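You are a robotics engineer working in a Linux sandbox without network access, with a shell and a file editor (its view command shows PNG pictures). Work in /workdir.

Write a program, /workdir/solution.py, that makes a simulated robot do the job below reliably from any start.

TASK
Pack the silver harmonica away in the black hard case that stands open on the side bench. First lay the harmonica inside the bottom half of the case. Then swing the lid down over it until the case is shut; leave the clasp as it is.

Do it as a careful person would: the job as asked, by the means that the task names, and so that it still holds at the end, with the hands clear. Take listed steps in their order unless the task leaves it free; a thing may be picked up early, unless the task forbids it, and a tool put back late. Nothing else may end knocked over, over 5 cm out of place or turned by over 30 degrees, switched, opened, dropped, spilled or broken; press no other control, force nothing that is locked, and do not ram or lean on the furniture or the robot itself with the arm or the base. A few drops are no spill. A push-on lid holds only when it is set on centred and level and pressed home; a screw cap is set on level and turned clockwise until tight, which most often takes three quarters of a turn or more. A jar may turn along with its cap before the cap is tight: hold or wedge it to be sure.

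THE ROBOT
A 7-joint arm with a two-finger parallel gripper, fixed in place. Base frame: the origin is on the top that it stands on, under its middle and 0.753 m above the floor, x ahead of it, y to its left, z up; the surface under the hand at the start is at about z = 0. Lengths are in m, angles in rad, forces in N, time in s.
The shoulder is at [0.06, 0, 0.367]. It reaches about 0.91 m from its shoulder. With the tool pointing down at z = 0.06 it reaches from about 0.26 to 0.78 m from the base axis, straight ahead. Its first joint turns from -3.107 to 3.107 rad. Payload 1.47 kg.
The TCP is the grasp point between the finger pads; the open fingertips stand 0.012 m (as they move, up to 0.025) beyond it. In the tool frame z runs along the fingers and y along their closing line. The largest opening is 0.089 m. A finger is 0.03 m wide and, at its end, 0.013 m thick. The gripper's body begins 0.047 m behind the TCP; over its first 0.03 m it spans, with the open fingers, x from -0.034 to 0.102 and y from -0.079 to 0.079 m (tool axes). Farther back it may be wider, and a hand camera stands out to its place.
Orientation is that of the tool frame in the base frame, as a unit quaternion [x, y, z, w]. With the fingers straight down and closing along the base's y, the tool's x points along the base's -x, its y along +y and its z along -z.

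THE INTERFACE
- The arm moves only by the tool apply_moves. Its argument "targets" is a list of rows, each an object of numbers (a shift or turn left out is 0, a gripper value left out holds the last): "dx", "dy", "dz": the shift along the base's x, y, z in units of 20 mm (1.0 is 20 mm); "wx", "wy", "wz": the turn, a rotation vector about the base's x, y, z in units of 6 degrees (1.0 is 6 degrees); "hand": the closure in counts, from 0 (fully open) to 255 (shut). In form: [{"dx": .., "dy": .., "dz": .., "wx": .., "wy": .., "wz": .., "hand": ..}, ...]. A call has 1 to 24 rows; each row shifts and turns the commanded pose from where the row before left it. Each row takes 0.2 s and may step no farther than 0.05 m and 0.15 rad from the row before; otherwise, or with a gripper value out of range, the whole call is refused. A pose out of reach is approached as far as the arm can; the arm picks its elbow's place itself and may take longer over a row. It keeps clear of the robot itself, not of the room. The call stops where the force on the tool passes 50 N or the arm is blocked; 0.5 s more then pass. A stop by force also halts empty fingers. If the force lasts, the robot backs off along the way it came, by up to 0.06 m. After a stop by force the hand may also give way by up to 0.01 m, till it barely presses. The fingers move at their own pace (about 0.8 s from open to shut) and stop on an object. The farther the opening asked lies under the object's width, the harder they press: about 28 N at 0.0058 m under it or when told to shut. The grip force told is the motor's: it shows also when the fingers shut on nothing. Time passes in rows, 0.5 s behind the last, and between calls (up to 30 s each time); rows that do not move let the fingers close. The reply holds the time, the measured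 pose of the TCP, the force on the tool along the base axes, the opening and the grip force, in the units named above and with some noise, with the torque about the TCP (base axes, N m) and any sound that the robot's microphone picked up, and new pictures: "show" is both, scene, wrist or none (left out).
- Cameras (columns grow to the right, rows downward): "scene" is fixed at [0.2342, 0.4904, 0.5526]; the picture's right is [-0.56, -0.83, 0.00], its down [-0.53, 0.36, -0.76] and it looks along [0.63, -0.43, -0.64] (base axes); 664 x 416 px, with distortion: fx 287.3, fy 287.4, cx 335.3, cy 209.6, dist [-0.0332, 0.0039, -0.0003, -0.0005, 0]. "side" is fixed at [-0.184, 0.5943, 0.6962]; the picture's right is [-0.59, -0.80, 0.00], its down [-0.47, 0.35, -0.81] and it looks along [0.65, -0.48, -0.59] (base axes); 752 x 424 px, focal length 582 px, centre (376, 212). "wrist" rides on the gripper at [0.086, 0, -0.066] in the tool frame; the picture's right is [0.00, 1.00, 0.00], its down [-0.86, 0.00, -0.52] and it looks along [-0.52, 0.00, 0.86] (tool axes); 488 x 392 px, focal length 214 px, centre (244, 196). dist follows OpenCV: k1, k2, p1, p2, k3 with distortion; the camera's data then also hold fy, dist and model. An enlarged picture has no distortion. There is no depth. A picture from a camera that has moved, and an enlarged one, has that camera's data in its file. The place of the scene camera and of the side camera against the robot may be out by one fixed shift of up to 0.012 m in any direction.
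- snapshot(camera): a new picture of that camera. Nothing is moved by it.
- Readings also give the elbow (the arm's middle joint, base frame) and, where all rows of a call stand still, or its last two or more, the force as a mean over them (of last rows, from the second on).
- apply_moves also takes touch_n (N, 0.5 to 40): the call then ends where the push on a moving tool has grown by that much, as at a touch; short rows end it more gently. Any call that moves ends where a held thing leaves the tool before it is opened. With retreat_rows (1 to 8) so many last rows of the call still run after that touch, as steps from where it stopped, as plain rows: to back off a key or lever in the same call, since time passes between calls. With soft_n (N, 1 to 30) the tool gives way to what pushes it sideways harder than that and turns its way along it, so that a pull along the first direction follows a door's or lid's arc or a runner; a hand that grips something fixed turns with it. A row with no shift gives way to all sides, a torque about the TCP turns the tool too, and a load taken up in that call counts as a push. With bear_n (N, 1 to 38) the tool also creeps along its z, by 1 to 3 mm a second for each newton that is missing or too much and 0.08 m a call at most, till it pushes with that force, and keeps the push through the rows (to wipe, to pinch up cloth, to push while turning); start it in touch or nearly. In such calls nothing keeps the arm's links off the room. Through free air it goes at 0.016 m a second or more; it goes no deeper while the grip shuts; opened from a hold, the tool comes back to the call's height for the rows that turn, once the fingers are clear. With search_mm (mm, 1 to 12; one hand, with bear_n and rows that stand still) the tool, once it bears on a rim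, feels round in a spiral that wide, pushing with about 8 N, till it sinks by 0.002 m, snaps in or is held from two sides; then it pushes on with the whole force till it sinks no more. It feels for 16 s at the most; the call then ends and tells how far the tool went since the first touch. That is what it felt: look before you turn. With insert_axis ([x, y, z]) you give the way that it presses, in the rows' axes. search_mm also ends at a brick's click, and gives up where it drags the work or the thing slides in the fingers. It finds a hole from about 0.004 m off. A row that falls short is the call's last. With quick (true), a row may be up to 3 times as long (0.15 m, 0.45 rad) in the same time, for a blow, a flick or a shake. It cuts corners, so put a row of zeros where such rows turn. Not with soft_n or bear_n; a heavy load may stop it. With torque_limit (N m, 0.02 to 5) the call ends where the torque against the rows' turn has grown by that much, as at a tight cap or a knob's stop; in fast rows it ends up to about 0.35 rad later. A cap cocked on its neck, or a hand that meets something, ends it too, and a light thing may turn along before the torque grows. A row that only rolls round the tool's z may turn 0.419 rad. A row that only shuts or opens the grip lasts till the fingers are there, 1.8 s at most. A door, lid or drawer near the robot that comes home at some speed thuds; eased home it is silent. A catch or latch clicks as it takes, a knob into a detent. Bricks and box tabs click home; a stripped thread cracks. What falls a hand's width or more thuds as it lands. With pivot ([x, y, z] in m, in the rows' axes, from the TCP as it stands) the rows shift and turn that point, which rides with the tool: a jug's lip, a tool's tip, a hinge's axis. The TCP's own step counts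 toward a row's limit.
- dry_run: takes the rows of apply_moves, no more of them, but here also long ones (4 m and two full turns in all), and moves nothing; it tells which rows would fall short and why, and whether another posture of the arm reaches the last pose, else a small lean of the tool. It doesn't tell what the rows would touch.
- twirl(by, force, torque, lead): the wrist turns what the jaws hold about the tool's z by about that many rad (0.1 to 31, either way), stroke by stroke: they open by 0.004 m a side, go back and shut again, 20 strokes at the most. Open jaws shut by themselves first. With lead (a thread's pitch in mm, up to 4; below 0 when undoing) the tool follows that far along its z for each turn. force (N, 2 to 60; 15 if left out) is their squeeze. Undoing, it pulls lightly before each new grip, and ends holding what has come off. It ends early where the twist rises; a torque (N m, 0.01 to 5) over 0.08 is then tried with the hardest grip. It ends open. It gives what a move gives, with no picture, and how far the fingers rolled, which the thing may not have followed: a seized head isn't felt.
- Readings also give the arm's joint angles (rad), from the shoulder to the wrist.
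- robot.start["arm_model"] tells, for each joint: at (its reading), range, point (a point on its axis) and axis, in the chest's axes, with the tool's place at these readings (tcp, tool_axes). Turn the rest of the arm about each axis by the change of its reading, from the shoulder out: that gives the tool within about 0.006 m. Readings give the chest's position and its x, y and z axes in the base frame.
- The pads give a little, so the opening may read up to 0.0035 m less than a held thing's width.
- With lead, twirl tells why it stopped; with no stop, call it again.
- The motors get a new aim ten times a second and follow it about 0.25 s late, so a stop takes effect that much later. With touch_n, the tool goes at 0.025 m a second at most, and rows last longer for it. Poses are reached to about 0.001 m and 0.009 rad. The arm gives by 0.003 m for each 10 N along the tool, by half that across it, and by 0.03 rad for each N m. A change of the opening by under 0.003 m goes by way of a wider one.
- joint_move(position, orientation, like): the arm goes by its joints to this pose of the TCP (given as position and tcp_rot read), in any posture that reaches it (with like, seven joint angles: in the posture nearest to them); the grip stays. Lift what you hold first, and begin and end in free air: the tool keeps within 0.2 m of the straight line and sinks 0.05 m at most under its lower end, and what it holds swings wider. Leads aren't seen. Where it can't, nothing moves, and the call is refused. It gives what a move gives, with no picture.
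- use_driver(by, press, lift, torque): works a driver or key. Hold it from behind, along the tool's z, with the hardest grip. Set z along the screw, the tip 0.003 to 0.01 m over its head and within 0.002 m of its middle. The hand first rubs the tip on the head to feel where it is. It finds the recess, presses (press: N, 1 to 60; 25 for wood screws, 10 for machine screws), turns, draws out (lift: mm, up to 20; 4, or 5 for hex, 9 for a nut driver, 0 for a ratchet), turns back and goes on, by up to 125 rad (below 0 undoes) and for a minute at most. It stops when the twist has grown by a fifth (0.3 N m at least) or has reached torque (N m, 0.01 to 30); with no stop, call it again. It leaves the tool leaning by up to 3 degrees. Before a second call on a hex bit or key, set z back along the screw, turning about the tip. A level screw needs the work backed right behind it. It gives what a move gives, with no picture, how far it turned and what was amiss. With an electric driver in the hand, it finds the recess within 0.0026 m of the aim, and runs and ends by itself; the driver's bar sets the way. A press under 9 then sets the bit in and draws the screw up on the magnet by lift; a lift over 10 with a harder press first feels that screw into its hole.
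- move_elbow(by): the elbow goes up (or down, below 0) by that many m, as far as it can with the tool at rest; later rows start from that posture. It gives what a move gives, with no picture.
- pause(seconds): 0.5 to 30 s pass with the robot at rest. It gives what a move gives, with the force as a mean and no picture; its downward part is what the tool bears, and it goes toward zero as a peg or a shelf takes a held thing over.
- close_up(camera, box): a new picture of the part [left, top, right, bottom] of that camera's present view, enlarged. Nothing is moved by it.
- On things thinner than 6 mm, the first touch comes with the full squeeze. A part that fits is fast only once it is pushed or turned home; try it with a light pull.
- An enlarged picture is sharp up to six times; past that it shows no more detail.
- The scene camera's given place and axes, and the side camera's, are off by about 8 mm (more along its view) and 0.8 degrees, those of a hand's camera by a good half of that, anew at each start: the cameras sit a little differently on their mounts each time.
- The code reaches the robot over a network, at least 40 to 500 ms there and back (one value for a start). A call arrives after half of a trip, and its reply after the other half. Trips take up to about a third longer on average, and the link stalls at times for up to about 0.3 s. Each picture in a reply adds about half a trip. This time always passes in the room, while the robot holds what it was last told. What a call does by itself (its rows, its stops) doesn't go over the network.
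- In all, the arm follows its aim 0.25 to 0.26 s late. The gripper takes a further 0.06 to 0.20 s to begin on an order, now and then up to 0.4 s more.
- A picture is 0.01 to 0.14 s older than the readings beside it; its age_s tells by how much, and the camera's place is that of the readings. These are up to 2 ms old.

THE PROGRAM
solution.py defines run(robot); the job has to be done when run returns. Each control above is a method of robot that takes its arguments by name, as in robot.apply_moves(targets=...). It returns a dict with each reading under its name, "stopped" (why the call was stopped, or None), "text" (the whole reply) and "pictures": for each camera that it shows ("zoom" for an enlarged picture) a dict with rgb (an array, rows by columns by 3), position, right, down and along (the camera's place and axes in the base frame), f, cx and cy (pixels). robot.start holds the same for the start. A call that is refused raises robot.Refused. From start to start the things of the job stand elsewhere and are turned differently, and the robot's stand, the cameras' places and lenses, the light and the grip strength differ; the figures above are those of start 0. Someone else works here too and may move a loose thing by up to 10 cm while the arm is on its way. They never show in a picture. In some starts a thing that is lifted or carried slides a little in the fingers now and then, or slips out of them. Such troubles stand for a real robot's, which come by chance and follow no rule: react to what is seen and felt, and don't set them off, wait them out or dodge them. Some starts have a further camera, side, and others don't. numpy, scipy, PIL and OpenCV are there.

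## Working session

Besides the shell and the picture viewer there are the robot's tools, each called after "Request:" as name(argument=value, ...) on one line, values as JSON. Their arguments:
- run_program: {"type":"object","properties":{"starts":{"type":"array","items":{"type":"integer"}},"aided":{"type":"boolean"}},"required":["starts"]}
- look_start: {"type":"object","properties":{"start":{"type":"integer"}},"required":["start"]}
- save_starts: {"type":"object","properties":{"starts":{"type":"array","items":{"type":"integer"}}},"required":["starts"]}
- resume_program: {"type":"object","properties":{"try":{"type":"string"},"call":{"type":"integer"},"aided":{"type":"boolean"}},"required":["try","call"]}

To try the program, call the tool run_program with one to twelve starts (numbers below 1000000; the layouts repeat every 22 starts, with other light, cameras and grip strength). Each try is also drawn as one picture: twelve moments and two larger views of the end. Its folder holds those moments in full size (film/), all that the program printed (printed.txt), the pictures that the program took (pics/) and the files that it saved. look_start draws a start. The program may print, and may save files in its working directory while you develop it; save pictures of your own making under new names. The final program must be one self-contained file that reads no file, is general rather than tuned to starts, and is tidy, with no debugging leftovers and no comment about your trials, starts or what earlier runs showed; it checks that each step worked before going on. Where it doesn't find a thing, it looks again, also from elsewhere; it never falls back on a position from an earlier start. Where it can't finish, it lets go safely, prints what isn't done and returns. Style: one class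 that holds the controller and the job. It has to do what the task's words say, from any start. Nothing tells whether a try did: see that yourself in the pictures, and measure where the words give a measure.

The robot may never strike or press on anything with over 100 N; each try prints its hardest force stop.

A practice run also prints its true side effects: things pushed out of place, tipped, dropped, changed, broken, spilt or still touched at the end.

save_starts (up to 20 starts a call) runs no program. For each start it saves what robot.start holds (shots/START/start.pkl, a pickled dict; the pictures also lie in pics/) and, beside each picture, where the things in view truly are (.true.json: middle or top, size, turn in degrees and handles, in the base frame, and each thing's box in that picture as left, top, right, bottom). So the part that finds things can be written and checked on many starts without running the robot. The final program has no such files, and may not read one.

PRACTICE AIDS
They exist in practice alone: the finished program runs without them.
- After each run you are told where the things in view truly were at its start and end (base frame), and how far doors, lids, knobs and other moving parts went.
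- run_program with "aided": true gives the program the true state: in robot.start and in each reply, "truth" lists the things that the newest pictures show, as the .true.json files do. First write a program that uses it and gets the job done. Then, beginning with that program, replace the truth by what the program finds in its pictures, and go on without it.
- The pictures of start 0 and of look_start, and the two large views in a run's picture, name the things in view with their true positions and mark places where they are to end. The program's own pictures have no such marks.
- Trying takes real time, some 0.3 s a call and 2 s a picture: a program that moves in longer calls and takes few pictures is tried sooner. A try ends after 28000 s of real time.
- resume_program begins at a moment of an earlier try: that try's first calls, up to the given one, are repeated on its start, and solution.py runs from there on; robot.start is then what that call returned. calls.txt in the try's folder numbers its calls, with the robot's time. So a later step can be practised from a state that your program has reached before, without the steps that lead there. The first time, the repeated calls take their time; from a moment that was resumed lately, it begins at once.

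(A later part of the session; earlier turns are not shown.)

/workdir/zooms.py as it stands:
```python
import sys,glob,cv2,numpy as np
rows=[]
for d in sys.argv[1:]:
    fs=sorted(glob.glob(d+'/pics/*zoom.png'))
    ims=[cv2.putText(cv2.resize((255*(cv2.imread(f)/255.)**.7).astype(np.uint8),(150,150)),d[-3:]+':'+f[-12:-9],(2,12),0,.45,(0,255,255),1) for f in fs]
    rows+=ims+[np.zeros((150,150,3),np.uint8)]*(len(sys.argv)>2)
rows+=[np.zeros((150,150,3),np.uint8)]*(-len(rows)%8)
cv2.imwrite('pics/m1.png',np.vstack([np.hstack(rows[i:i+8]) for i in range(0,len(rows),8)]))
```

Request:
run_program(starts=[188,189,190,191,192,193,194,195,196,197], aided=false)

```text
start 188: the program ran to its end; ended at 150 s after 64 calls; force stops 0; side effects: none; picture: runs/028_start188/film.png
truly, at the start (base frame, m): harmonica middle [0.56, -0.573, 0.011], turned 81.0 degrees; hard case middle [0.204, -0.175, 0.01], turned 169.0 degrees; hard case lid middle [0.185, -0.275, 0.103], turned to 90.0 degrees (shut 0.0, open 110.0); clap pad middle [0.232, -0.525, 0.035], slid to -0.0 (shut 0.0, open 0.002); recorder power switch middle [0.111, -0.407, 0.033], slid to 0.0 (shut 0.0, open 0.011); hard case clasp middle [0.205, -0.087, 0.023], slid to 0.016 (shut 0.0, open 0.016); record button middle [0.112, -0.439, 0.032], slid to -0.0 (shut 0.0, open 0.002); hat pad middle [0.261, -0.561, 0.035], slid to -0.0 (shut 0.0, open 0.002); recorder phantom power button middle [0.092, -0.425, 0.032], slid to -0.0 (shut 0.0, open 0.002); play button middle [0.071, -0.411, 0.032], slid to -0.0 (shut 0.0, open 0.002); snare pad middle [0.29, -0.596, 0.035], slid to -0.0 (shut 0.0, open 0.002); start button middle [0.171, -0.56, 0.034], slid to -0.0 (shut 0.0, open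 0.002); field recorder middle [0.078, -0.445, 0.015], turned 146.0 degrees; tempo knob middle [0.193, -0.591, 0.039], turned to 135.0 degrees (shut 0.0, open 270.0); drum machine middle [0.247, -0.601, 0.017], turned 129.0 degrees; kick pad middle [0.319, -0.632, 0.035], slid to -0.0 (shut 0.0, open 0.002)
truly, at the end (base frame, m): harmonica middle [0.204, -0.171, 0.017], turned 20.0 degrees; hard case middle [0.204, -0.175, 0.01], turned 169.0 degrees; hard case lid middle [0.204, -0.179, 0.034], turned to -0.0 degrees (shut 0.0, open 110.0); hard case clasp middle [0.205, -0.087, 0.023], slid to 0.016 (shut 0.0, open 0.016); recorder power switch middle [0.111, -0.407, 0.033], slid to 0.0 (shut 0.0, open 0.011); play button middle [0.071, -0.411, 0.032], slid to -0.0 (shut 0.0, open 0.002); recorder phantom power button middle [0.092, -0.425, 0.032], slid to -0.0 (shut 0.0, open 0.002); record button middle [0.112, -0.439, 0.032], slid to -0.0 (shut 0.0, open 0.002); headphone plug middle [0.016, -0.313, 0.006], turned -45.0 degrees; field recorder middle [0.078, -0.445, 0.015], turned 146.0 degrees; clap pad middle [0.232, -0.525, 0.035], slid to -0.0 (shut 0.0, open 0.002); headphone lead middle [-0.085, -0.325, 0.004]; start button middle [0.171, -0.56, 0.034], slid to -0.0 (shut 0.0, open 0.002)
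truly, parts that move: hard case lid turns from 0 (shut) to 110 (open) degrees: 90 at the start, -0 to 90 on the way, -0 at the end; clap pad slides from 0 (shut) to 2 (open) mm: -0 at the start, -0 to -0 on the way, -0 at the end; recorder power switch slides from 0 (shut) to 11 (open) mm: 0 at the start, 0 to 0 on the way, 0 at the end; hard case clasp slides from 0 (shut) to 16 (open) mm: 16 at the start, 16 to 16 on the way, 16 at the end; record button slides from 0 (shut) to 2 (open) mm: -0 at the start, -0 to -0 on the way, -0 at the end; hat pad slides from 0 (shut) to 2 (open) mm: -0 at the start, -0 to -0 on the way, -0 at the end; recorder phantom power button slides from 0 (shut) to 2 (open) mm: -0 at the start, -0 to -0 on the way, -0 at the end; play button slides from 0 (shut) to 2 (open) mm: -0 at the start, -0 to -0 on the way, -0 at the end
The harmonica is in the case, and the lid is shut.

start 189: the program ran to its end; ended at 137 s after 65 calls; force stops 0; side effects: none; picture: runs/028_start189/film.png
truly, at the start (base frame, m): harmonica middle [0.407, 0.491, 0.011], turned 135.0 degrees; hard case middle [0.274, 0.195, 0.01], turned -128.0 degrees; hard case lid middle [0.353, 0.133, 0.103], turned to 90.0 degrees (shut 0.0, open 110.0); hard case clasp middle [0.196, 0.236, 0.023], slid to 0.016 (shut 0.0, open 0.016)
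truly, at the end (base frame, m): harmonica middle [0.279, 0.194, 0.017], turned 112.0 degrees; hard case middle [0.274, 0.195, 0.01], turned -128.0 degrees; hard case lid middle [0.276, 0.194, 0.034], turned to -0.0 degrees (shut 0.0, open 110.0); hard case clasp middle [0.196, 0.236, 0.023], slid to 0.016 (shut 0.0, open 0.016); recorder power switch middle [0.371, 0.076, 0.033], slid to 0.0 (shut 0.0, open 0.011); record button middle [0.403, 0.077, 0.032], slid to -0.0 (shut 0.0, open 0.002); clap pad middle [0.489, 0.197, 0.035], slid to -0.0 (shut 0.0, open 0.002); recorder phantom power button middle [0.389, 0.056, 0.032], slid to -0.0 (shut 0.0, open 0.002); play button middle [0.375, 0.036, 0.032], slid to -0.0 (shut 0.0, open 0.002); hat pad middle [0.525, 0.226, 0.035], slid to -0.0 (shut 0.0, open 0.002); start button middle [0.525, 0.135, 0.034], slid to -0.0 (shut 0.0, open 0.002); field recorder middle [0.41, 0.042, 0.015], turned -124.0 degrees; tempo knob middle [0.556, 0.158, 0.039], turned to 135.0 degrees (shut 0.0, open 270.0); snare pad middle [0.561, 0.255, 0.035], slid to -0.0 (shut 0.0, open 0.002); drum machine middle [0.566, 0.212, 0.017], turned -141.0 degrees; headphone plug middle [0.278, -0.019, 0.006], turned 45.0 degrees
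truly, parts that move: hard case lid turns from 0 (shut) to 110 (open) degrees: 90 at the start, -0 to 90 on the way, -0 at the end; hard case clasp slides from 0 (shut) to 16 (open) mm: 16 at the start, 16 to 16 on the way, 16 at the end; recorder power switch slides from 0 (shut) to 11 (open) mm: 0 at the start, 0 to 0 on the way, 0 at the end; record button slides from 0 (shut) to 2 (open) mm: -0 at the start, -0 to -0 on the way, -0 at the end; clap pad slides from 0 (shut) to 2 (open) mm: -0 at the start, -0 to -0 on the way, -0 at the end; recorder phantom power button slides from 0 (shut) to 2 (open) mm: -0 at the start, -0 to -0 on the way, -0 at the end; play button slides from 0 (shut) to 2 (open) mm: -0 at the start, -0 to -0 on the way, -0 at the end; hat pad slides from 0 (shut) to 2 (open) mm: -0 at the start, -0 to -0 on the way, -0 at the end
The harmonica is in the case, and the lid is shut.

start 190: the program ran to its end; ended at 161 s after 79 calls; force stops 0; side effects: none; picture: runs/028_start190/film.png
truly, at the start (base frame, m): harmonica middle [0.479, 0.367, 0.011], turned 42.0 degrees; hard case middle [0.202, 0.248, 0.01], turned -116.0 degrees; hard case lid middle [0.293, 0.204, 0.103], turned to 90.0 degrees (shut 0.0, open 110.0); recorder phantom power button middle [0.425, 0.092, 0.032], slid to -0.0 (shut 0.0, open 0.002); play button middle [0.411, 0.071, 0.032], slid to -0.0 (shut 0.0, open 0.002); record button middle [0.439, 0.112, 0.032], slid to -0.0 (shut 0.0, open 0.002); field recorder middle [0.445, 0.078, 0.015], turned -124.0 degrees; headphone plug middle [0.313, 0.016, 0.006], turned 45.0 degrees; start button middle [0.56, 0.171, 0.034], slid to -0.0 (shut 0.0, open 0.002); clap pad middle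 [0.525, 0.232, 0.035], slid to -0.0 (shut 0.0, open 0.002); tempo knob middle [0.591, 0.193, 0.039], turned to 135.0 degrees (shut 0.0, open 270.0); hat pad middle [0.561, 0.261, 0.035], slid to -0.0 (shut 0.0, open 0.002); microphone plug middle [0.572, 0.027, 0.009], turned 15.0 degrees; headphone lead middle [0.325, -0.085, 0.004]; drum machine middle [0.601, 0.247, 0.017], turned -141.0 degrees; snare pad middle [0.596, 0.29, 0.035], slid to -0.0 (shut 0.0, open 0.002)
truly, at the end (base frame, m): harmonica middle [0.205, 0.261, 0.017], turned 171.0 degrees; hard case middle [0.204, 0.247, 0.01], turned -114.0 degrees; hard case lid middle [0.207, 0.247, 0.034], turned to -0.0 degrees (shut 0.0, open 110.0); hard case clasp middle [0.118, 0.268, 0.023], slid to 0.016 (shut 0.0, open 0.016); record button middle [0.439, 0.112, 0.032], slid to -0.0 (shut 0.0, open 0.002); recorder phantom power button middle [0.425, 0.092, 0.032], slid to -0.0 (shut 0.0, open 0.002); play button middle [0.411, 0.071, 0.032], slid to -0.0 (shut 0.0, open 0.002); clap pad middle [0.525, 0.232, 0.035], slid to -0.0 (shut 0.0, open 0.002); headphone plug middle [0.313, 0.016, 0.006], turned 45.0 degrees; field recorder middle [0.445, 0.078, 0.015], turned -124.0 degrees
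truly, parts that move: hard case lid turns from 0 (shut) to 110 (open) degrees: 90 at the start, -0 to 90 on the way, -0 at the end; recorder phantom power button slides from 0 (shut) to 2 (open) mm: -0 at the start, -0 to -0 on the way, -0 at the end; play button slides from 0 (shut) to 2 (open) mm: -0 at the start, -0 to -0 on the way, -0 at the end; record button slides from 0 (shut) to 2 (open) mm: -0 at the start, -0 to -0 on the way, -0 at the end; start button slides from 0 (shut) to 2 (open) mm: -0 at the start, -0 to -0 on the way, -0 at the end; clap pad slides from 0 (shut) to 2 (open) mm: -0 at the start, -0 to -0 on the way, -0 at the end; tempo knob turns from 0 (shut) to 270 (open) degrees: 135 at the start, 135 to 135 on the way, 135 at the end; hat pad slides from 0 (shut) to 2 (open) mm: -0 at the start, -0 to -0 on the way, -0 at the end
The harmonica is in the case, and the lid is shut.

start 191: the program ran to its end; ended at 121 s after 65 calls; force stops 0; side effects: none; picture: runs/028_start191/film.png
truly, at the start (base frame, m): harmonica middle [0.591, 0.562, 0.011], turned 101.0 degrees; hard case middle [0.4, 0.351, 0.01], turned -126.0 degrees; hard case lid middle [0.482, 0.292, 0.103], turned to 90.0 degrees (shut 0.0, open 110.0); play button middle [0.411, 0.071, 0.032], slid to -0.0 (shut 0.0, open 0.002); recorder phantom power button middle [0.425, 0.092, 0.032], slid to -0.0 (shut 0.0, open 0.002); record button middle [0.439, 0.113, 0.032], slid to -0.0 (shut 0.0, open 0.002); field recorder middle [0.445, 0.078, 0.015], turned -124.0 degrees; headphone plug middle [0.313, 0.016, 0.006], turned 45.0 degrees; start button middle [0.56, 0.171, 0.034], slid to -0.0 (shut 0.0, open 0.002); headphone lead middle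 [0.325, -0.084, 0.004]; clap pad middle [0.525, 0.232, 0.035], slid to -0.0 (shut 0.0, open 0.002); microphone plug middle [0.572, 0.027, 0.009], turned 15.0 degrees; tempo knob middle [0.591, 0.193, 0.039], turned to 135.0 degrees (shut 0.0, open 270.0); silver headphones middle [0.471, -0.232, 0.041], turned -135.0 degrees; hat pad middle [0.56, 0.261, 0.035], slid to -0.0 (shut 0.0, open 0.002); spray bottle trigger middle [0.185, -0.31, 0.225], turned to -0.0 degrees (shut 0.0, open 20.0)
truly, at the end (base frame, m): harmonica middle [0.409, 0.35, 0.017], turned -82.0 degrees; hard case middle [0.4, 0.351, 0.01], turned -126.0 degrees; hard case lid middle [0.403, 0.35, 0.034], turned to -0.0 degrees (shut 0.0, open 110.0); hard case clasp middle [0.321, 0.39, 0.023], slid to 0.016 (shut 0.0, open 0.016); clap pad middle [0.525, 0.232, 0.035], slid to -0.0 (shut 0.0, open 0.002); hat pad middle [0.56, 0.261, 0.035], slid to -0.0 (shut 0.0, open 0.002); snare pad middle [0.596, 0.29, 0.035], slid to -0.0 (shut 0.0, open 0.002); kick pad middle [0.632, 0.319, 0.035], slid to -0.0 (shut 0.0, open 0.002); start button middle [0.56, 0.171, 0.034], slid to -0.0 (shut 0.0, open 0.002); tempo knob middle [0.591, 0.193, 0.039], turned to 135.0 degrees (shut 0.0, open 270.0); record button middle [0.439, 0.113, 0.032], slid to -0.0 (shut 0.0, open 0.002); drum machine middle [0.601, 0.248, 0.017], turned -141.0 degrees; drum machine power switch middle [0.664, 0.294, 0.035], slid to 0.0 (shut 0.0, open 0.011); play button middle [0.411, 0.071, 0.032], slid to -0.0 (shut 0.0, open 0.002); orange usb stick middle [0.638, 0.409, 0.004], turned -135.0 degrees; field recorder middle [0.445, 0.078, 0.015], turned -124.0 degrees
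truly, parts that move: hard case lid turns from 0 (shut) to 110 (open) degrees: 90 at the start, -0 to 90 on the way, -0 at the end; play button slides from 0 (shut) to 2 (open) mm: -0 at the start, -0 to -0 on the way, -0 at the end; recorder phantom power button slides from 0 (shut) to 2 (open) mm: -0 at the start, -0 to -0 on the way, -0 at the end; record button slides from 0 (shut) to 2 (open) mm: -0 at the start, -0 to -0 on the way, -0 at the end; start button slides from 0 (shut) to 2 (open) mm: -0 at the start, -0 to -0 on the way, -0 at the end; clap pad slides from 0 (shut) to 2 (open) mm: -0 at the start, -0 to -0 on the way, -0 at the end; tempo knob turns from 0 (shut) to 270 (open) degrees: 135 at the start, 135 to 135 on the way, 135 at the end; hat pad slides from 0 (shut) to 2 (open) mm: -0 at the start, -0 to -0 on the way, -0 at the end
The harmonica is in the case, and the lid is shut.

start 192: the program ran to its end; ended at 155 s after 64 calls; force stops 0; side effects: none; picture: runs/028_start192/film.png
truly, at the start (base frame, m): harmonica middle [0.755, -0.085, 0.011], turned 7.0 degrees; hard case middle [0.261, -0.023, 0.01], turned -31.0 degrees; hard case lid middle [0.312, 0.064, 0.103], turned to 90.0 degrees (shut 0.0, open 110.0); clap pad middle [0.435, -0.207, 0.035], slid to -0.0 (shut 0.0, open 0.002); hat pad middle [0.481, -0.212, 0.035], slid to -0.0 (shut 0.0, open 0.002); snare pad middle [0.527, -0.217, 0.035], slid to -0.0 (shut 0.0, open 0.002); kick pad middle [0.572, -0.222, 0.035], slid to -0.0 (shut 0.0, open 0.002); hard case clasp middle [0.23, -0.106, 0.023], slid to 0.016 (shut 0.0, open 0.016); orange usb stick middle [0.64, -0.162, 0.004], turned 180.0 degrees; drum machine middle [0.5,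 -0.25, 0.017], turned 174.0 degrees; tempo knob middle [0.454, -0.282, 0.039], turned to 135.0 degrees (shut 0.0, open 270.0); start button middle [0.417, -0.276, 0.034], slid to -0.0 (shut 0.0, open 0.002); recorder power switch middle [0.266, -0.209, 0.033], slid to 0.0 (shut 0.0, open 0.011); record button middle [0.29, -0.231, 0.032], slid to -0.0 (shut 0.0, open 0.002); recorder phantom power button middle [0.265, -0.236, 0.032], slid to -0.0 (shut 0.0, open 0.002)
truly, at the end (base frame, m): harmonica middle [0.268, -0.018, 0.017], turned 103.0 degrees; hard case middle [0.261, -0.023, 0.01], turned -31.0 degrees; hard case lid middle [0.262, -0.02, 0.034], turned to -0.0 degrees (shut 0.0, open 110.0); hard case clasp middle [0.23, -0.106, 0.023], slid to 0.016 (shut 0.0, open 0.016); recorder power switch middle [0.266, -0.209, 0.033], slid to 0.0 (shut 0.0, open 0.011); record button middle [0.29, -0.231, 0.032], slid to -0.0 (shut 0.0, open 0.002); clap pad middle [0.435, -0.207, 0.035], slid to -0.0 (shut 0.0, open 0.002); recorder phantom power button middle [0.265, -0.236, 0.032], slid to -0.0 (shut 0.0, open 0.002); play button middle [0.241, -0.24, 0.032], slid to -0.0 (shut 0.0, open 0.002); hat pad middle [0.481, -0.212, 0.035], slid to -0.0 (shut 0.0, open 0.002); field recorder middle [0.27, -0.26, 0.015], turned -169.0 degrees; headphone plug middle [0.133, -0.21, 0.006], turned 0.0 degrees; start button middle [0.417, -0.276, 0.034], slid to -0.0 (shut 0.0, open 0.002); snare pad middle [0.527, -0.217, 0.035], slid to -0.0 (shut 0.0, open 0.002)
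truly, parts that move: hard case lid turns from 0 (shut) to 110 (open) degrees: 90 at the start, -0 to 90 on the way, -0 at the end; clap pad slides from 0 (shut) to 2 (open) mm: -0 at the start, -0 to -0 on the way, -0 at the end; hat pad slides from 0 (shut) to 2 (open) mm: -0 at the start, -0 to -0 on the way, -0 at the end; snare pad slides from 0 (shut) to 2 (open) mm: -0 at the start, -0 to -0 on the way, -0 at the end; kick pad slides from 0 (shut) to 2 (open) mm: -0 at the start, -0 to -0 on the way, -0 at the end; hard case clasp slides from 0 (shut) to 16 (open) mm: 16 at the start, 16 to 16 on the way, 16 at the end; tempo knob turns from 0 (shut) to 270 (open) degrees: 135 at the start, 135 to 135 on the way, 135 at the end; start button slides from 0 (shut) to 2 (open) mm: -0 at the start, -0 to -0 on the way, -0 at the end
The harmonica is in the case, and the lid is shut.

start 193: the program ran to its end; ended at 172 s after 85 calls; force stops 0; side effects: none; picture: runs/028_start193/film.png
truly, at the start (base frame, m): harmonica middle [0.891, -0.032, 0.011], turned -20.0 degrees; hard case middle [0.364, 0.045, 0.01], turned 78.0 degrees; hard case lid middle [0.266, 0.065, 0.103], turned to 90.0 degrees (shut 0.0, open 110.0); record button middle [0.44, -0.231, 0.032], slid to -0.0 (shut 0.0, open 0.002); recorder phantom power button middle [0.415, -0.236, 0.032], slid to -0.0 (shut 0.0, open 0.002); play button middle [0.391, -0.24, 0.032], slid to -0.0 (shut 0.0, open 0.002); start button middle [0.567, -0.276, 0.034], slid to -0.0 (shut 0.0, open 0.002); clap pad middle [0.585, -0.207, 0.035], slid to -0.0 (shut 0.0, open 0.002); field recorder middle [0.42, -0.26, 0.015], turned -169.0 degrees; tempo knob middle [0.604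, -0.282, 0.039], turned to 135.0 degrees (shut 0.0, open 270.0); hat pad middle [0.631, -0.212, 0.035], slid to -0.0 (shut 0.0, open 0.002); microphone plug middle [0.474, -0.386, 0.009], turned -30.0 degrees; snare pad middle [0.677, -0.217, 0.035], slid to -0.0 (shut 0.0, open 0.002); drum machine middle [0.65, -0.25, 0.017], turned 174.0 degrees; headphone plug middle [0.283, -0.21, 0.006], turned 0.0 degrees; kick pad middle [0.722, -0.222, 0.035], slid to -0.0 (shut 0.0, open 0.002)
truly, at the end (base frame, m): harmonica middle [0.36, 0.045, 0.017], turned -163.0 degrees; hard case middle [0.364, 0.045, 0.01], turned 78.0 degrees; hard case lid middle [0.361, 0.045, 0.034], turned to -0.0 degrees (shut 0.0, open 110.0); hard case clasp middle [0.453, 0.043, 0.023], slid to 0.016 (shut 0.0, open 0.016); recorder power switch middle [0.416, -0.209, 0.033], slid to 0.0 (shut 0.0, open 0.011); record button middle [0.44, -0.231, 0.032], slid to -0.0 (shut 0.0, open 0.002); recorder phantom power button middle [0.415, -0.236, 0.032], slid to -0.0 (shut 0.0, open 0.002); play button middle [0.391, -0.24, 0.032], slid to -0.0 (shut 0.0, open 0.002); clap pad middle [0.585, -0.207, 0.035], slid to -0.0 (shut 0.0, open 0.002); headphone plug middle [0.283, -0.21, 0.006], turned 0.0 degrees
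truly, parts that move: hard case lid turns from 0 (shut) to 110 (open) degrees: 90 at the start, -0 to 90 on the way, -0 at the end; record button slides from 0 (shut) to 2 (open) mm: -0 at the start, -0 to -0 on the way, -0 at the end; recorder phantom power button slides from 0 (shut) to 2 (open) mm: -0 at the start, -0 to -0 on the way, -0 at the end; play button slides from 0 (shut) to 2 (open) mm: -0 at the start, -0 to -0 on the way, -0 at the end; start button slides from 0 (shut) to 2 (open) mm: -0 at the start, -0 to -0 on the way, -0 at the end; clap pad slides from 0 (shut) to 2 (open) mm: -0 at the start, -0 to -0 on the way, -0 at the end; tempo knob turns from 0 (shut) to 270 (open) degrees: 135 at the start, 135 to 135 on the way, 135 at the end; hat pad slides from 0 (shut) to 2 (open) mm: -0 at the start, -0 to -0 on the way, -0 at the end
The harmonica is in the case, and the lid is shut.

start 194: the program ran to its end; ended at 126 s after 64 calls; force stops 0; side effects: none; picture: runs/028_start194/film.png
truly, at the start (base frame, m): harmonica middle [0.585, 0.569, 0.011], turned 82.0 degrees; hard case middle [0.274, 0.224, 0.01], turned 130.0 degrees; hard case lid middle [0.196, 0.159, 0.103], turned to 90.0 degrees (shut 0.0, open 110.0); hard case clasp middle [0.33, 0.291, 0.023], slid to 0.016 (shut 0.0, open 0.016)
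truly, at the end (base frame, m): harmonica middle [0.275, 0.223, 0.017], turned -140.0 degrees; hard case middle [0.274, 0.224, 0.01], turned 130.0 degrees; hard case lid middle [0.271, 0.221, 0.034], turned to -0.0 degrees (shut 0.0, open 110.0); hard case clasp middle [0.33, 0.291, 0.023], slid to 0.016 (shut 0.0, open 0.016); clap pad middle [0.489, 0.197, 0.035], slid to -0.0 (shut 0.0, open 0.002); record button middle [0.403, 0.077, 0.032], slid to -0.0 (shut 0.0, open 0.002); recorder phantom power button middle [0.389, 0.056, 0.032], slid to -0.0 (shut 0.0, open 0.002); hat pad middle [0.525, 0.226, 0.035], slid to -0.0 (shut 0.0, open 0.002); play button middle [0.375, 0.036, 0.032], slid to -0.0 (shut 0.0, open 0.002); start button middle [0.525, 0.135, 0.034], slid to -0.0 (shut 0.0, open 0.002); snare pad middle [0.561, 0.255, 0.035], slid to -0.0 (shut 0.0, open 0.002); field recorder middle [0.41, 0.042, 0.015], turned -124.0 degrees; tempo knob middle [0.556, 0.158, 0.039], turned to 135.0 degrees (shut 0.0, open 270.0); drum machine middle [0.566, 0.212, 0.017], turned -141.0 degrees; kick pad middle [0.597, 0.284, 0.035], slid to -0.0 (shut 0.0, open 0.002); headphone plug middle [0.278, -0.019, 0.006], turned 45.0 degrees
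truly, parts that move: hard case lid turns from 0 (shut) to 110 (open) degrees: 90 at the start, -0 to 90 on the way, -0 at the end; hard case clasp slides from 0 (shut) to 16 (open) mm: 16 at the start, 16 to 16 on the way, 16 at the end; recorder power switch slides from 0 (shut) to 11 (open) mm: 0 at the start, 0 to 0 on the way, 0 at the end; clap pad slides from 0 (shut) to 2 (open) mm: -0 at the start, -0 to -0 on the way, -0 at the end; record button slides from 0 (shut) to 2 (open) mm: -0 at the start, -0 to -0 on the way, -0 at the end; recorder phantom power button slides from 0 (shut) to 2 (open) mm: -0 at the start, -0 to -0 on the way, -0 at the end; hat pad slides from 0 (shut) to 2 (open) mm: -0 at the start, -0 to -0 on the way, -0 at the end; play button slides from 0 (shut) to 2 (open) mm: -0 at the start, -0 to -0 on the way, -0 at the end
The harmonica is in the case, and the lid is shut.

start 195: the program ran to its end; ended at 388 s after 178 calls; force stops 0; side effects: none; picture: runs/028_start195/film.png
truly, at the start (base frame, m): harmonica middle [0.577, 0.639, 0.011], turned -120.0 degrees; hard case middle [0.293, 0.252, 0.01], turned 63.0 degrees; hard case lid middle [0.203, 0.297, 0.103], turned to 90.0 degrees (shut 0.0, open 110.0)
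truly, at the end (base frame, m): harmonica middle [0.287, 0.255, 0.017], turned 2.0 degrees; hard case middle [0.293, 0.252, 0.01], turned 63.0 degrees; hard case lid middle [0.29, 0.253, 0.034], turned to -0.0 degrees (shut 0.0, open 110.0); hard case clasp middle [0.378, 0.226, 0.023], slid to 0.016 (shut 0.0, open 0.016); recorder power switch middle [0.407, 0.111, 0.033], slid to 0.0 (shut 0.0, open 0.011); clap pad middle [0.525, 0.232, 0.035], slid to -0.0 (shut 0.0, open 0.002); record button middle [0.439, 0.112, 0.032], slid to -0.0 (shut 0.0, open 0.002); recorder phantom power button middle [0.425, 0.092, 0.032], slid to -0.0 (shut 0.0, open 0.002); play button middle [0.411, 0.071, 0.032], slid to -0.0 (shut 0.0, open 0.002); hat pad middle [0.561, 0.261, 0.035], slid to -0.0 (shut 0.0, open 0.002); field recorder middle [0.445, 0.078, 0.015], turned -124.0 degrees; start button middle [0.56, 0.171, 0.034], slid to -0.0 (shut 0.0, open 0.002); snare pad middle [0.596, 0.29, 0.035], slid to -0.0 (shut 0.0, open 0.002); tempo knob middle [0.591, 0.193, 0.039], turned to 135.0 degrees (shut 0.0, open 270.0); headphone plug middle [0.313, 0.016, 0.006], turned 45.0 degrees; drum machine middle [0.601, 0.247, 0.017], turned -141.0 degrees
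truly, parts that move: hard case lid turns from 0 (shut) to 110 (open) degrees: 90 at the start, -0 to 90.3 on the way, -0 at the end; hard case clasp slides from 0 (shut) to 16 (open) mm: 16 at the start, 16 to 16 on the way, 16 at the end; recorder power switch slides from 0 (shut) to 11 (open) mm: 0 at the start, 0 to 0 on the way, 0 at the end; clap pad slides from 0 (shut) to 2 (open) mm: -0 at the start, -0 to -0 on the way, -0 at the end; record button slides from 0 (shut) to 2 (open) mm: -0 at the start, -0 to -0 on the way, -0 at the end; recorder phantom power button slides from 0 (shut) to 2 (open) mm: -0 at the start, -0 to -0 on the way, -0 at the end; play button slides from 0 (shut) to 2 (open) mm: -0 at the start, -0 to -0 on the way, -0 at the end; hat pad slides from 0 (shut) to 2 (open) mm: -0 at the start, -0 to -0 on the way, -0 at the end
The harmonica is in the case, and the lid is shut.

start 196: the program ran to its end; ended at 162 s after 81 calls; force stops 0; side effects: none; picture: runs/028_start196/film.png
truly, at the start (base frame, m): harmonica middle [0.493, 0.605, 0.011], turned 112.0 degrees; hard case middle [0.259, 0.315, 0.01], turned -146.0 degrees; hard case lid middle [0.316, 0.232, 0.103], turned to 90.0 degrees (shut 0.0, open 110.0); hard case clasp middle [0.197, 0.378, 0.023], slid to 0.016 (shut 0.0, open 0.016)
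truly, at the end (base frame, m): harmonica middle [0.26, 0.311, 0.017], turned 94.0 degrees; hard case middle [0.259, 0.315, 0.01], turned -146.0 degrees; hard case lid middle [0.261, 0.313, 0.034], turned to -0.0 degrees (shut 0.0, open 110.0); hard case clasp middle [0.197, 0.378, 0.023], slid to 0.016 (shut 0.0, open 0.016); clap pad middle [0.419, 0.197, 0.035], slid to -0.0 (shut 0.0, open 0.002); hat pad middle [0.454, 0.226, 0.035], slid to -0.0 (shut 0.0, open 0.002); snare pad middle [0.49, 0.255, 0.035], slid to -0.0 (shut 0.0, open 0.002); record button middle [0.333, 0.077, 0.032], slid to -0.0 (shut 0.0, open 0.002); recorder phantom power button middle [0.319, 0.056, 0.032], slid to -0.0 (shut 0.0, open 0.002); start button middle [0.454, 0.135, 0.034], slid to -0.0 (shut 0.0, open 0.002); tempo knob middle [0.485, 0.158, 0.039], turned to 135.0 degrees (shut 0.0, open 270.0); kick pad middle [0.526, 0.284, 0.035], slid to -0.0 (shut 0.0, open 0.002); play button middle [0.305, 0.036, 0.032], slid to -0.0 (shut 0.0, open 0.002); drum machine middle [0.495, 0.212, 0.017], turned -141.0 degrees; field recorder middle [0.339, 0.042, 0.015], turned -124.0 degrees; drum machine power switch middle [0.558, 0.258, 0.035], slid to 0.0 (shut 0.0, open 0.011)
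truly, parts that move: hard case lid turns from 0 (shut) to 110 (open) degrees: 90 at the start, -0 to 90 on the way, -0 at the end; hard case clasp slides from 0 (shut) to 16 (open) mm: 16 at the start, 16 to 16 on the way, 16 at the end; clap pad slides from 0 (shut) to 2 (open) mm: -0 at the start, -0 to -0 on the way, -0 at the end; hat pad slides from 0 (shut) to 2 (open) mm: -0 at the start, -0 to -0 on the way, -0 at the end; snare pad slides from 0 (shut) to 2 (open) mm: -0 at the start, -0 to -0 on the way, -0 at the end; record button slides from 0 (shut) to 2 (open) mm: -0 at the start, -0 to -0 on the way, -0 at the end; start button slides from 0 (shut) to 2 (open) mm: -0 at the start, -0 to -0 on the way, -0 at the end; recorder phantom power button slides from 0 (shut) to 2 (open) mm: -0 at the start, -0 to -0 on the way, -0 at the end
The harmonica is in the case, and the lid is shut.

start 197: the program ran to its end; ended at 140 s after 66 calls; force stops 0; side effects: none; picture: runs/028_start197/film.png
truly, at the start (base frame, m): harmonica middle [0.51, 0.543, 0.011], turned 84.0 degrees; hard case middle [0.289, 0.293, 0.01], turned -95.0 degrees; hard case lid middle [0.39, 0.284, 0.103], turned to 90.0 degrees (shut 0.0, open 110.0); hard case clasp middle [0.201, 0.285, 0.023], slid to 0.016 (shut 0.0, open 0.016)
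truly, at the end (base frame, m): harmonica middle [0.294, 0.293, 0.017], turned -35.0 degrees; hard case middle [0.289, 0.293, 0.01], turned -95.0 degrees; hard case lid middle [0.292, 0.293, 0.034], turned to -0.0 degrees (shut 0.0, open 110.0); hard case clasp middle [0.201, 0.285, 0.023], slid to 0.016 (shut 0.0, open 0.016); headphone plug middle [0.419, 0.122, 0.006], turned 45.0 degrees; play button middle [0.517, 0.177, 0.032], slid to -0.0 (shut 0.0, open 0.002); recorder phantom power button middle [0.531, 0.198, 0.032], slid to -0.0 (shut 0.0, open 0.002); record button middle [0.545, 0.219, 0.032], slid to -0.0 (shut 0.0, open 0.002); field recorder middle [0.552, 0.184, 0.015], turned -124.0 degrees
truly, parts that move: hard case lid turns from 0 (shut) to 110 (open) degrees: 90 at the start, -0 to 90 on the way, -0 at the end; hard case clasp slides from 0 (shut) to 16 (open) mm: 16 at the start, 16 to 16 on the way, 16 at the end; play button slides from 0 (shut) to 2 (open) mm: -0 at the start, -0 to -0 on the way, -0 at the end; recorder phantom power button slides from 0 (shut) to 2 (open) mm: -0 at the start, -0 to -0 on the way, -0 at the end; record button slides from 0 (shut) to 2 (open) mm: -0 at the start, -0 to -0 on the way, -0 at the end; clap pad slides from 0 (shut) to 2 (open) mm: -0 at the start, -0 to -0 on the way, -0 at the end; hat pad slides from 0 (shut) to 2 (open) mm: -0 at the start, -0 to -0 on the way, -0 at the end; snare pad slides from 0 (shut) to 2 (open) mm: -0 at the start, -0 to -0 on the way, -0 at the end
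The harmonica is in the case, and the lid is shut.
```

```bash
cd /workdir && python3 zooms.py runs/028_start{195,190,193,196} && python3 - <<'E'
import glob,re
for d in sorted(glob.glob('/workdir/runs/02[68]_*')):
    s=' '.join(l.split()[3][:2] for l in open(d+'/calls.txt') if l[0].isdigit())
    print(d[-3:],'carries',len(re.findall(r'ap ap ap dr',s))-0,'lost1',len(re.findall(r'ap dr ap ap ap (?:ap )?jo',s)),'lost2',len(re.findall(r'ap ap dr ap (?:sn )+ap ap ap (?:ap )?jo',s)),'zooms',s.count('cl'),end=' | ')
E
```

```text
176 carries 1 lost1 0 lost2 0 zooms 3 | 177 carries 1 lost1 0 lost2 0 zooms 2 | 178 carries 1 lost1 0 lost2 0 zooms 2 | 179 carries 1 lost1 0 lost2 0 zooms 2 | 180 carries 7 lost1 6 lost2 0 zooms 8 | 181 carries 2 lost1 1 lost2 0 zooms 4 | 182 carries 1 lost1 0 lost2 0 zooms 2 | 183 carries 1 lost1 0 lost2 0 zooms 4 | 184 carries 2 lost1 0 lost2 0 zooms 4 | 185 carries 1 lost1 0 lost2 0 zooms 2 | 186 carries 1 lost1 0 lost2 0 zooms 2 | 187 carries 1 lost1 0 lost2 0 zooms 4 | 188 carries 1 lost1 0 lost2 0 zooms 2 | 189 carries 1 lost1 0 lost2 0 zooms 2 | 190 carries 1 lost1 0 lost2 0 zooms 3 | 191 carries 1 lost1 0 lost2 0 zooms 2 | 192 carries 1 lost1 0 lost2 0 zooms 2 | 193 carries 2 lost1 1 lost2 0 zooms 3 | 194 carries 1 lost1 0 lost2 0 zooms 2 | 195 carries 6 lost1 3 lost2 1 zooms 7 | 196 carries 1 lost1 0 lost2 0 zooms 3 | 197 carries 1 lost1 0 lost2 0 zooms 2 | 
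```

View /workdir/pics/m1.png

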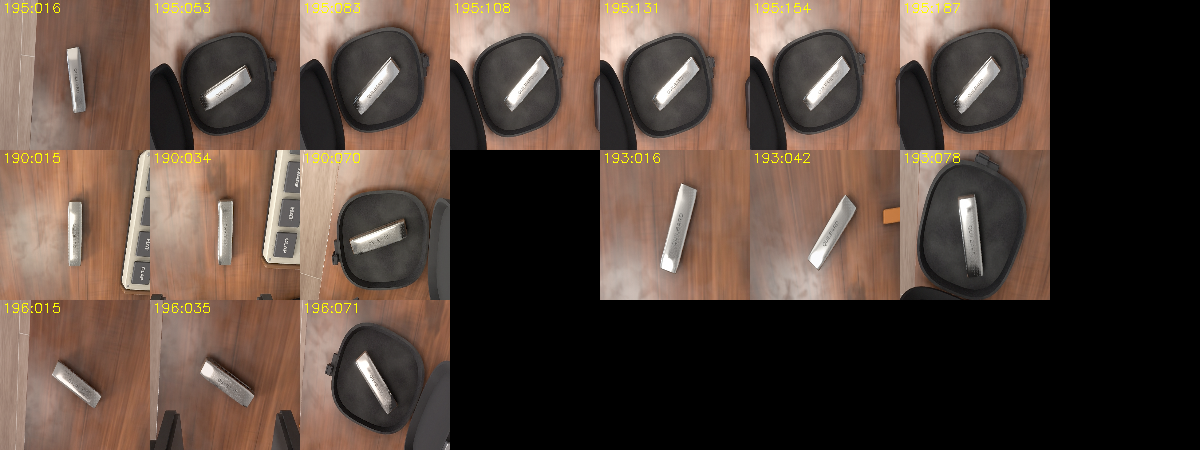

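View /workdir/runs/028_start190/film.png

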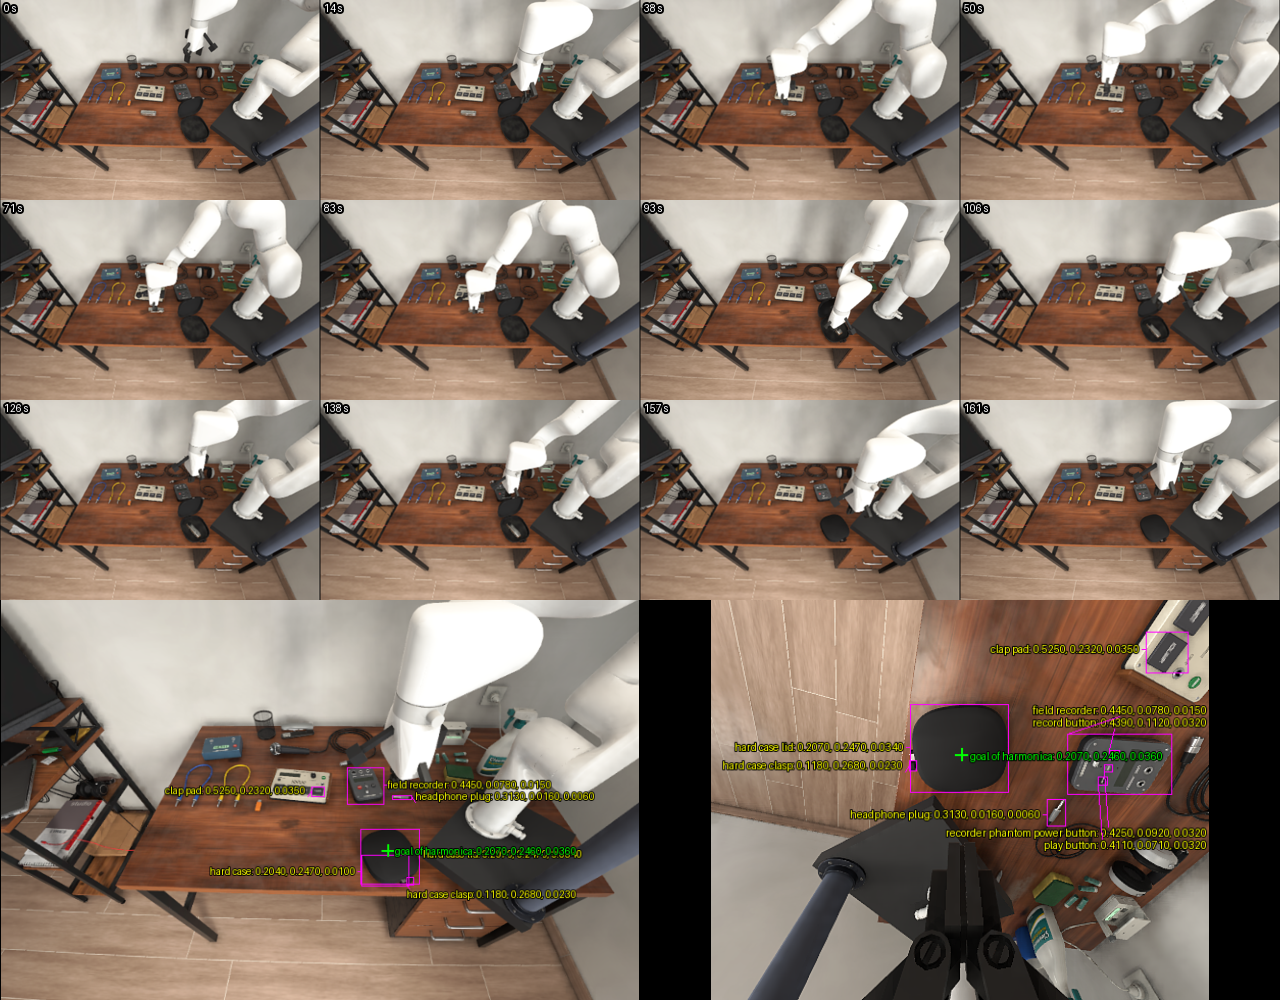

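```bash
cd /workdir && for d in 026_start184 028_start195; do awk '$1+0>=26 && $1+0<=46 {printf "%s:%s(%s) ", $1, substr($4,1,2), $2}' runs/$d/calls.txt; echo; done; cmp solution.py runs/028_start197/solution.py && echo "final file is the one last run"; grep -n "^import\|^from\|^class\|^def run" solution.py; grep -nci "truth\|pickle\|open(\|trial run\|debug\|start [0-9]" solution.py; awk 'length>120' solution.py | wc -l
```

```text
26:dr(54.4) 27:ap(59.4) 28:sn(59.6) 29:sn(60.0) 30:sn(60.4) 31:ap(64.8) 32:sn(65.0) 33:sn(65.4) 34:sn(65.8) 35:ap(67.8) 36:ap(69.3) 37:ap(70.4) 38:ap(72.2) 39:ap(74.1) 40:ap(76.8) 41:jo(79.2) 42:ap(80.5) 43:sn(80.7) 44:cl(84.3) 45:jo(97.8) 46:ap(99.2) 
26:dr(54.5) 27:ap(59.5) 28:sn(59.8) 29:sn(60.2) 30:sn(60.6) 31:ap(68.6) 32:sn(68.9) 33:sn(69.3) 34:sn(69.7) 35:ap(71.8) 36:ap(72.8) 37:ap(74.7) 38:ap(76.7) 39:ap(79.3) 40:jo(82.7) 41:ap(84.0) 42:sn(84.2) 43:cl(88.8) 44:jo(98.8) 45:ap(100.2) 46:dr(100.4) 
final file is the one last run
2:import itertools
4:import cv2
5:import numpy as np
6:from scipy import ndimage, optimize
7:from scipy.spatial.transform import Rotation
385:class HarmonicaPacker:
1134:def run(robot):
0
0
```

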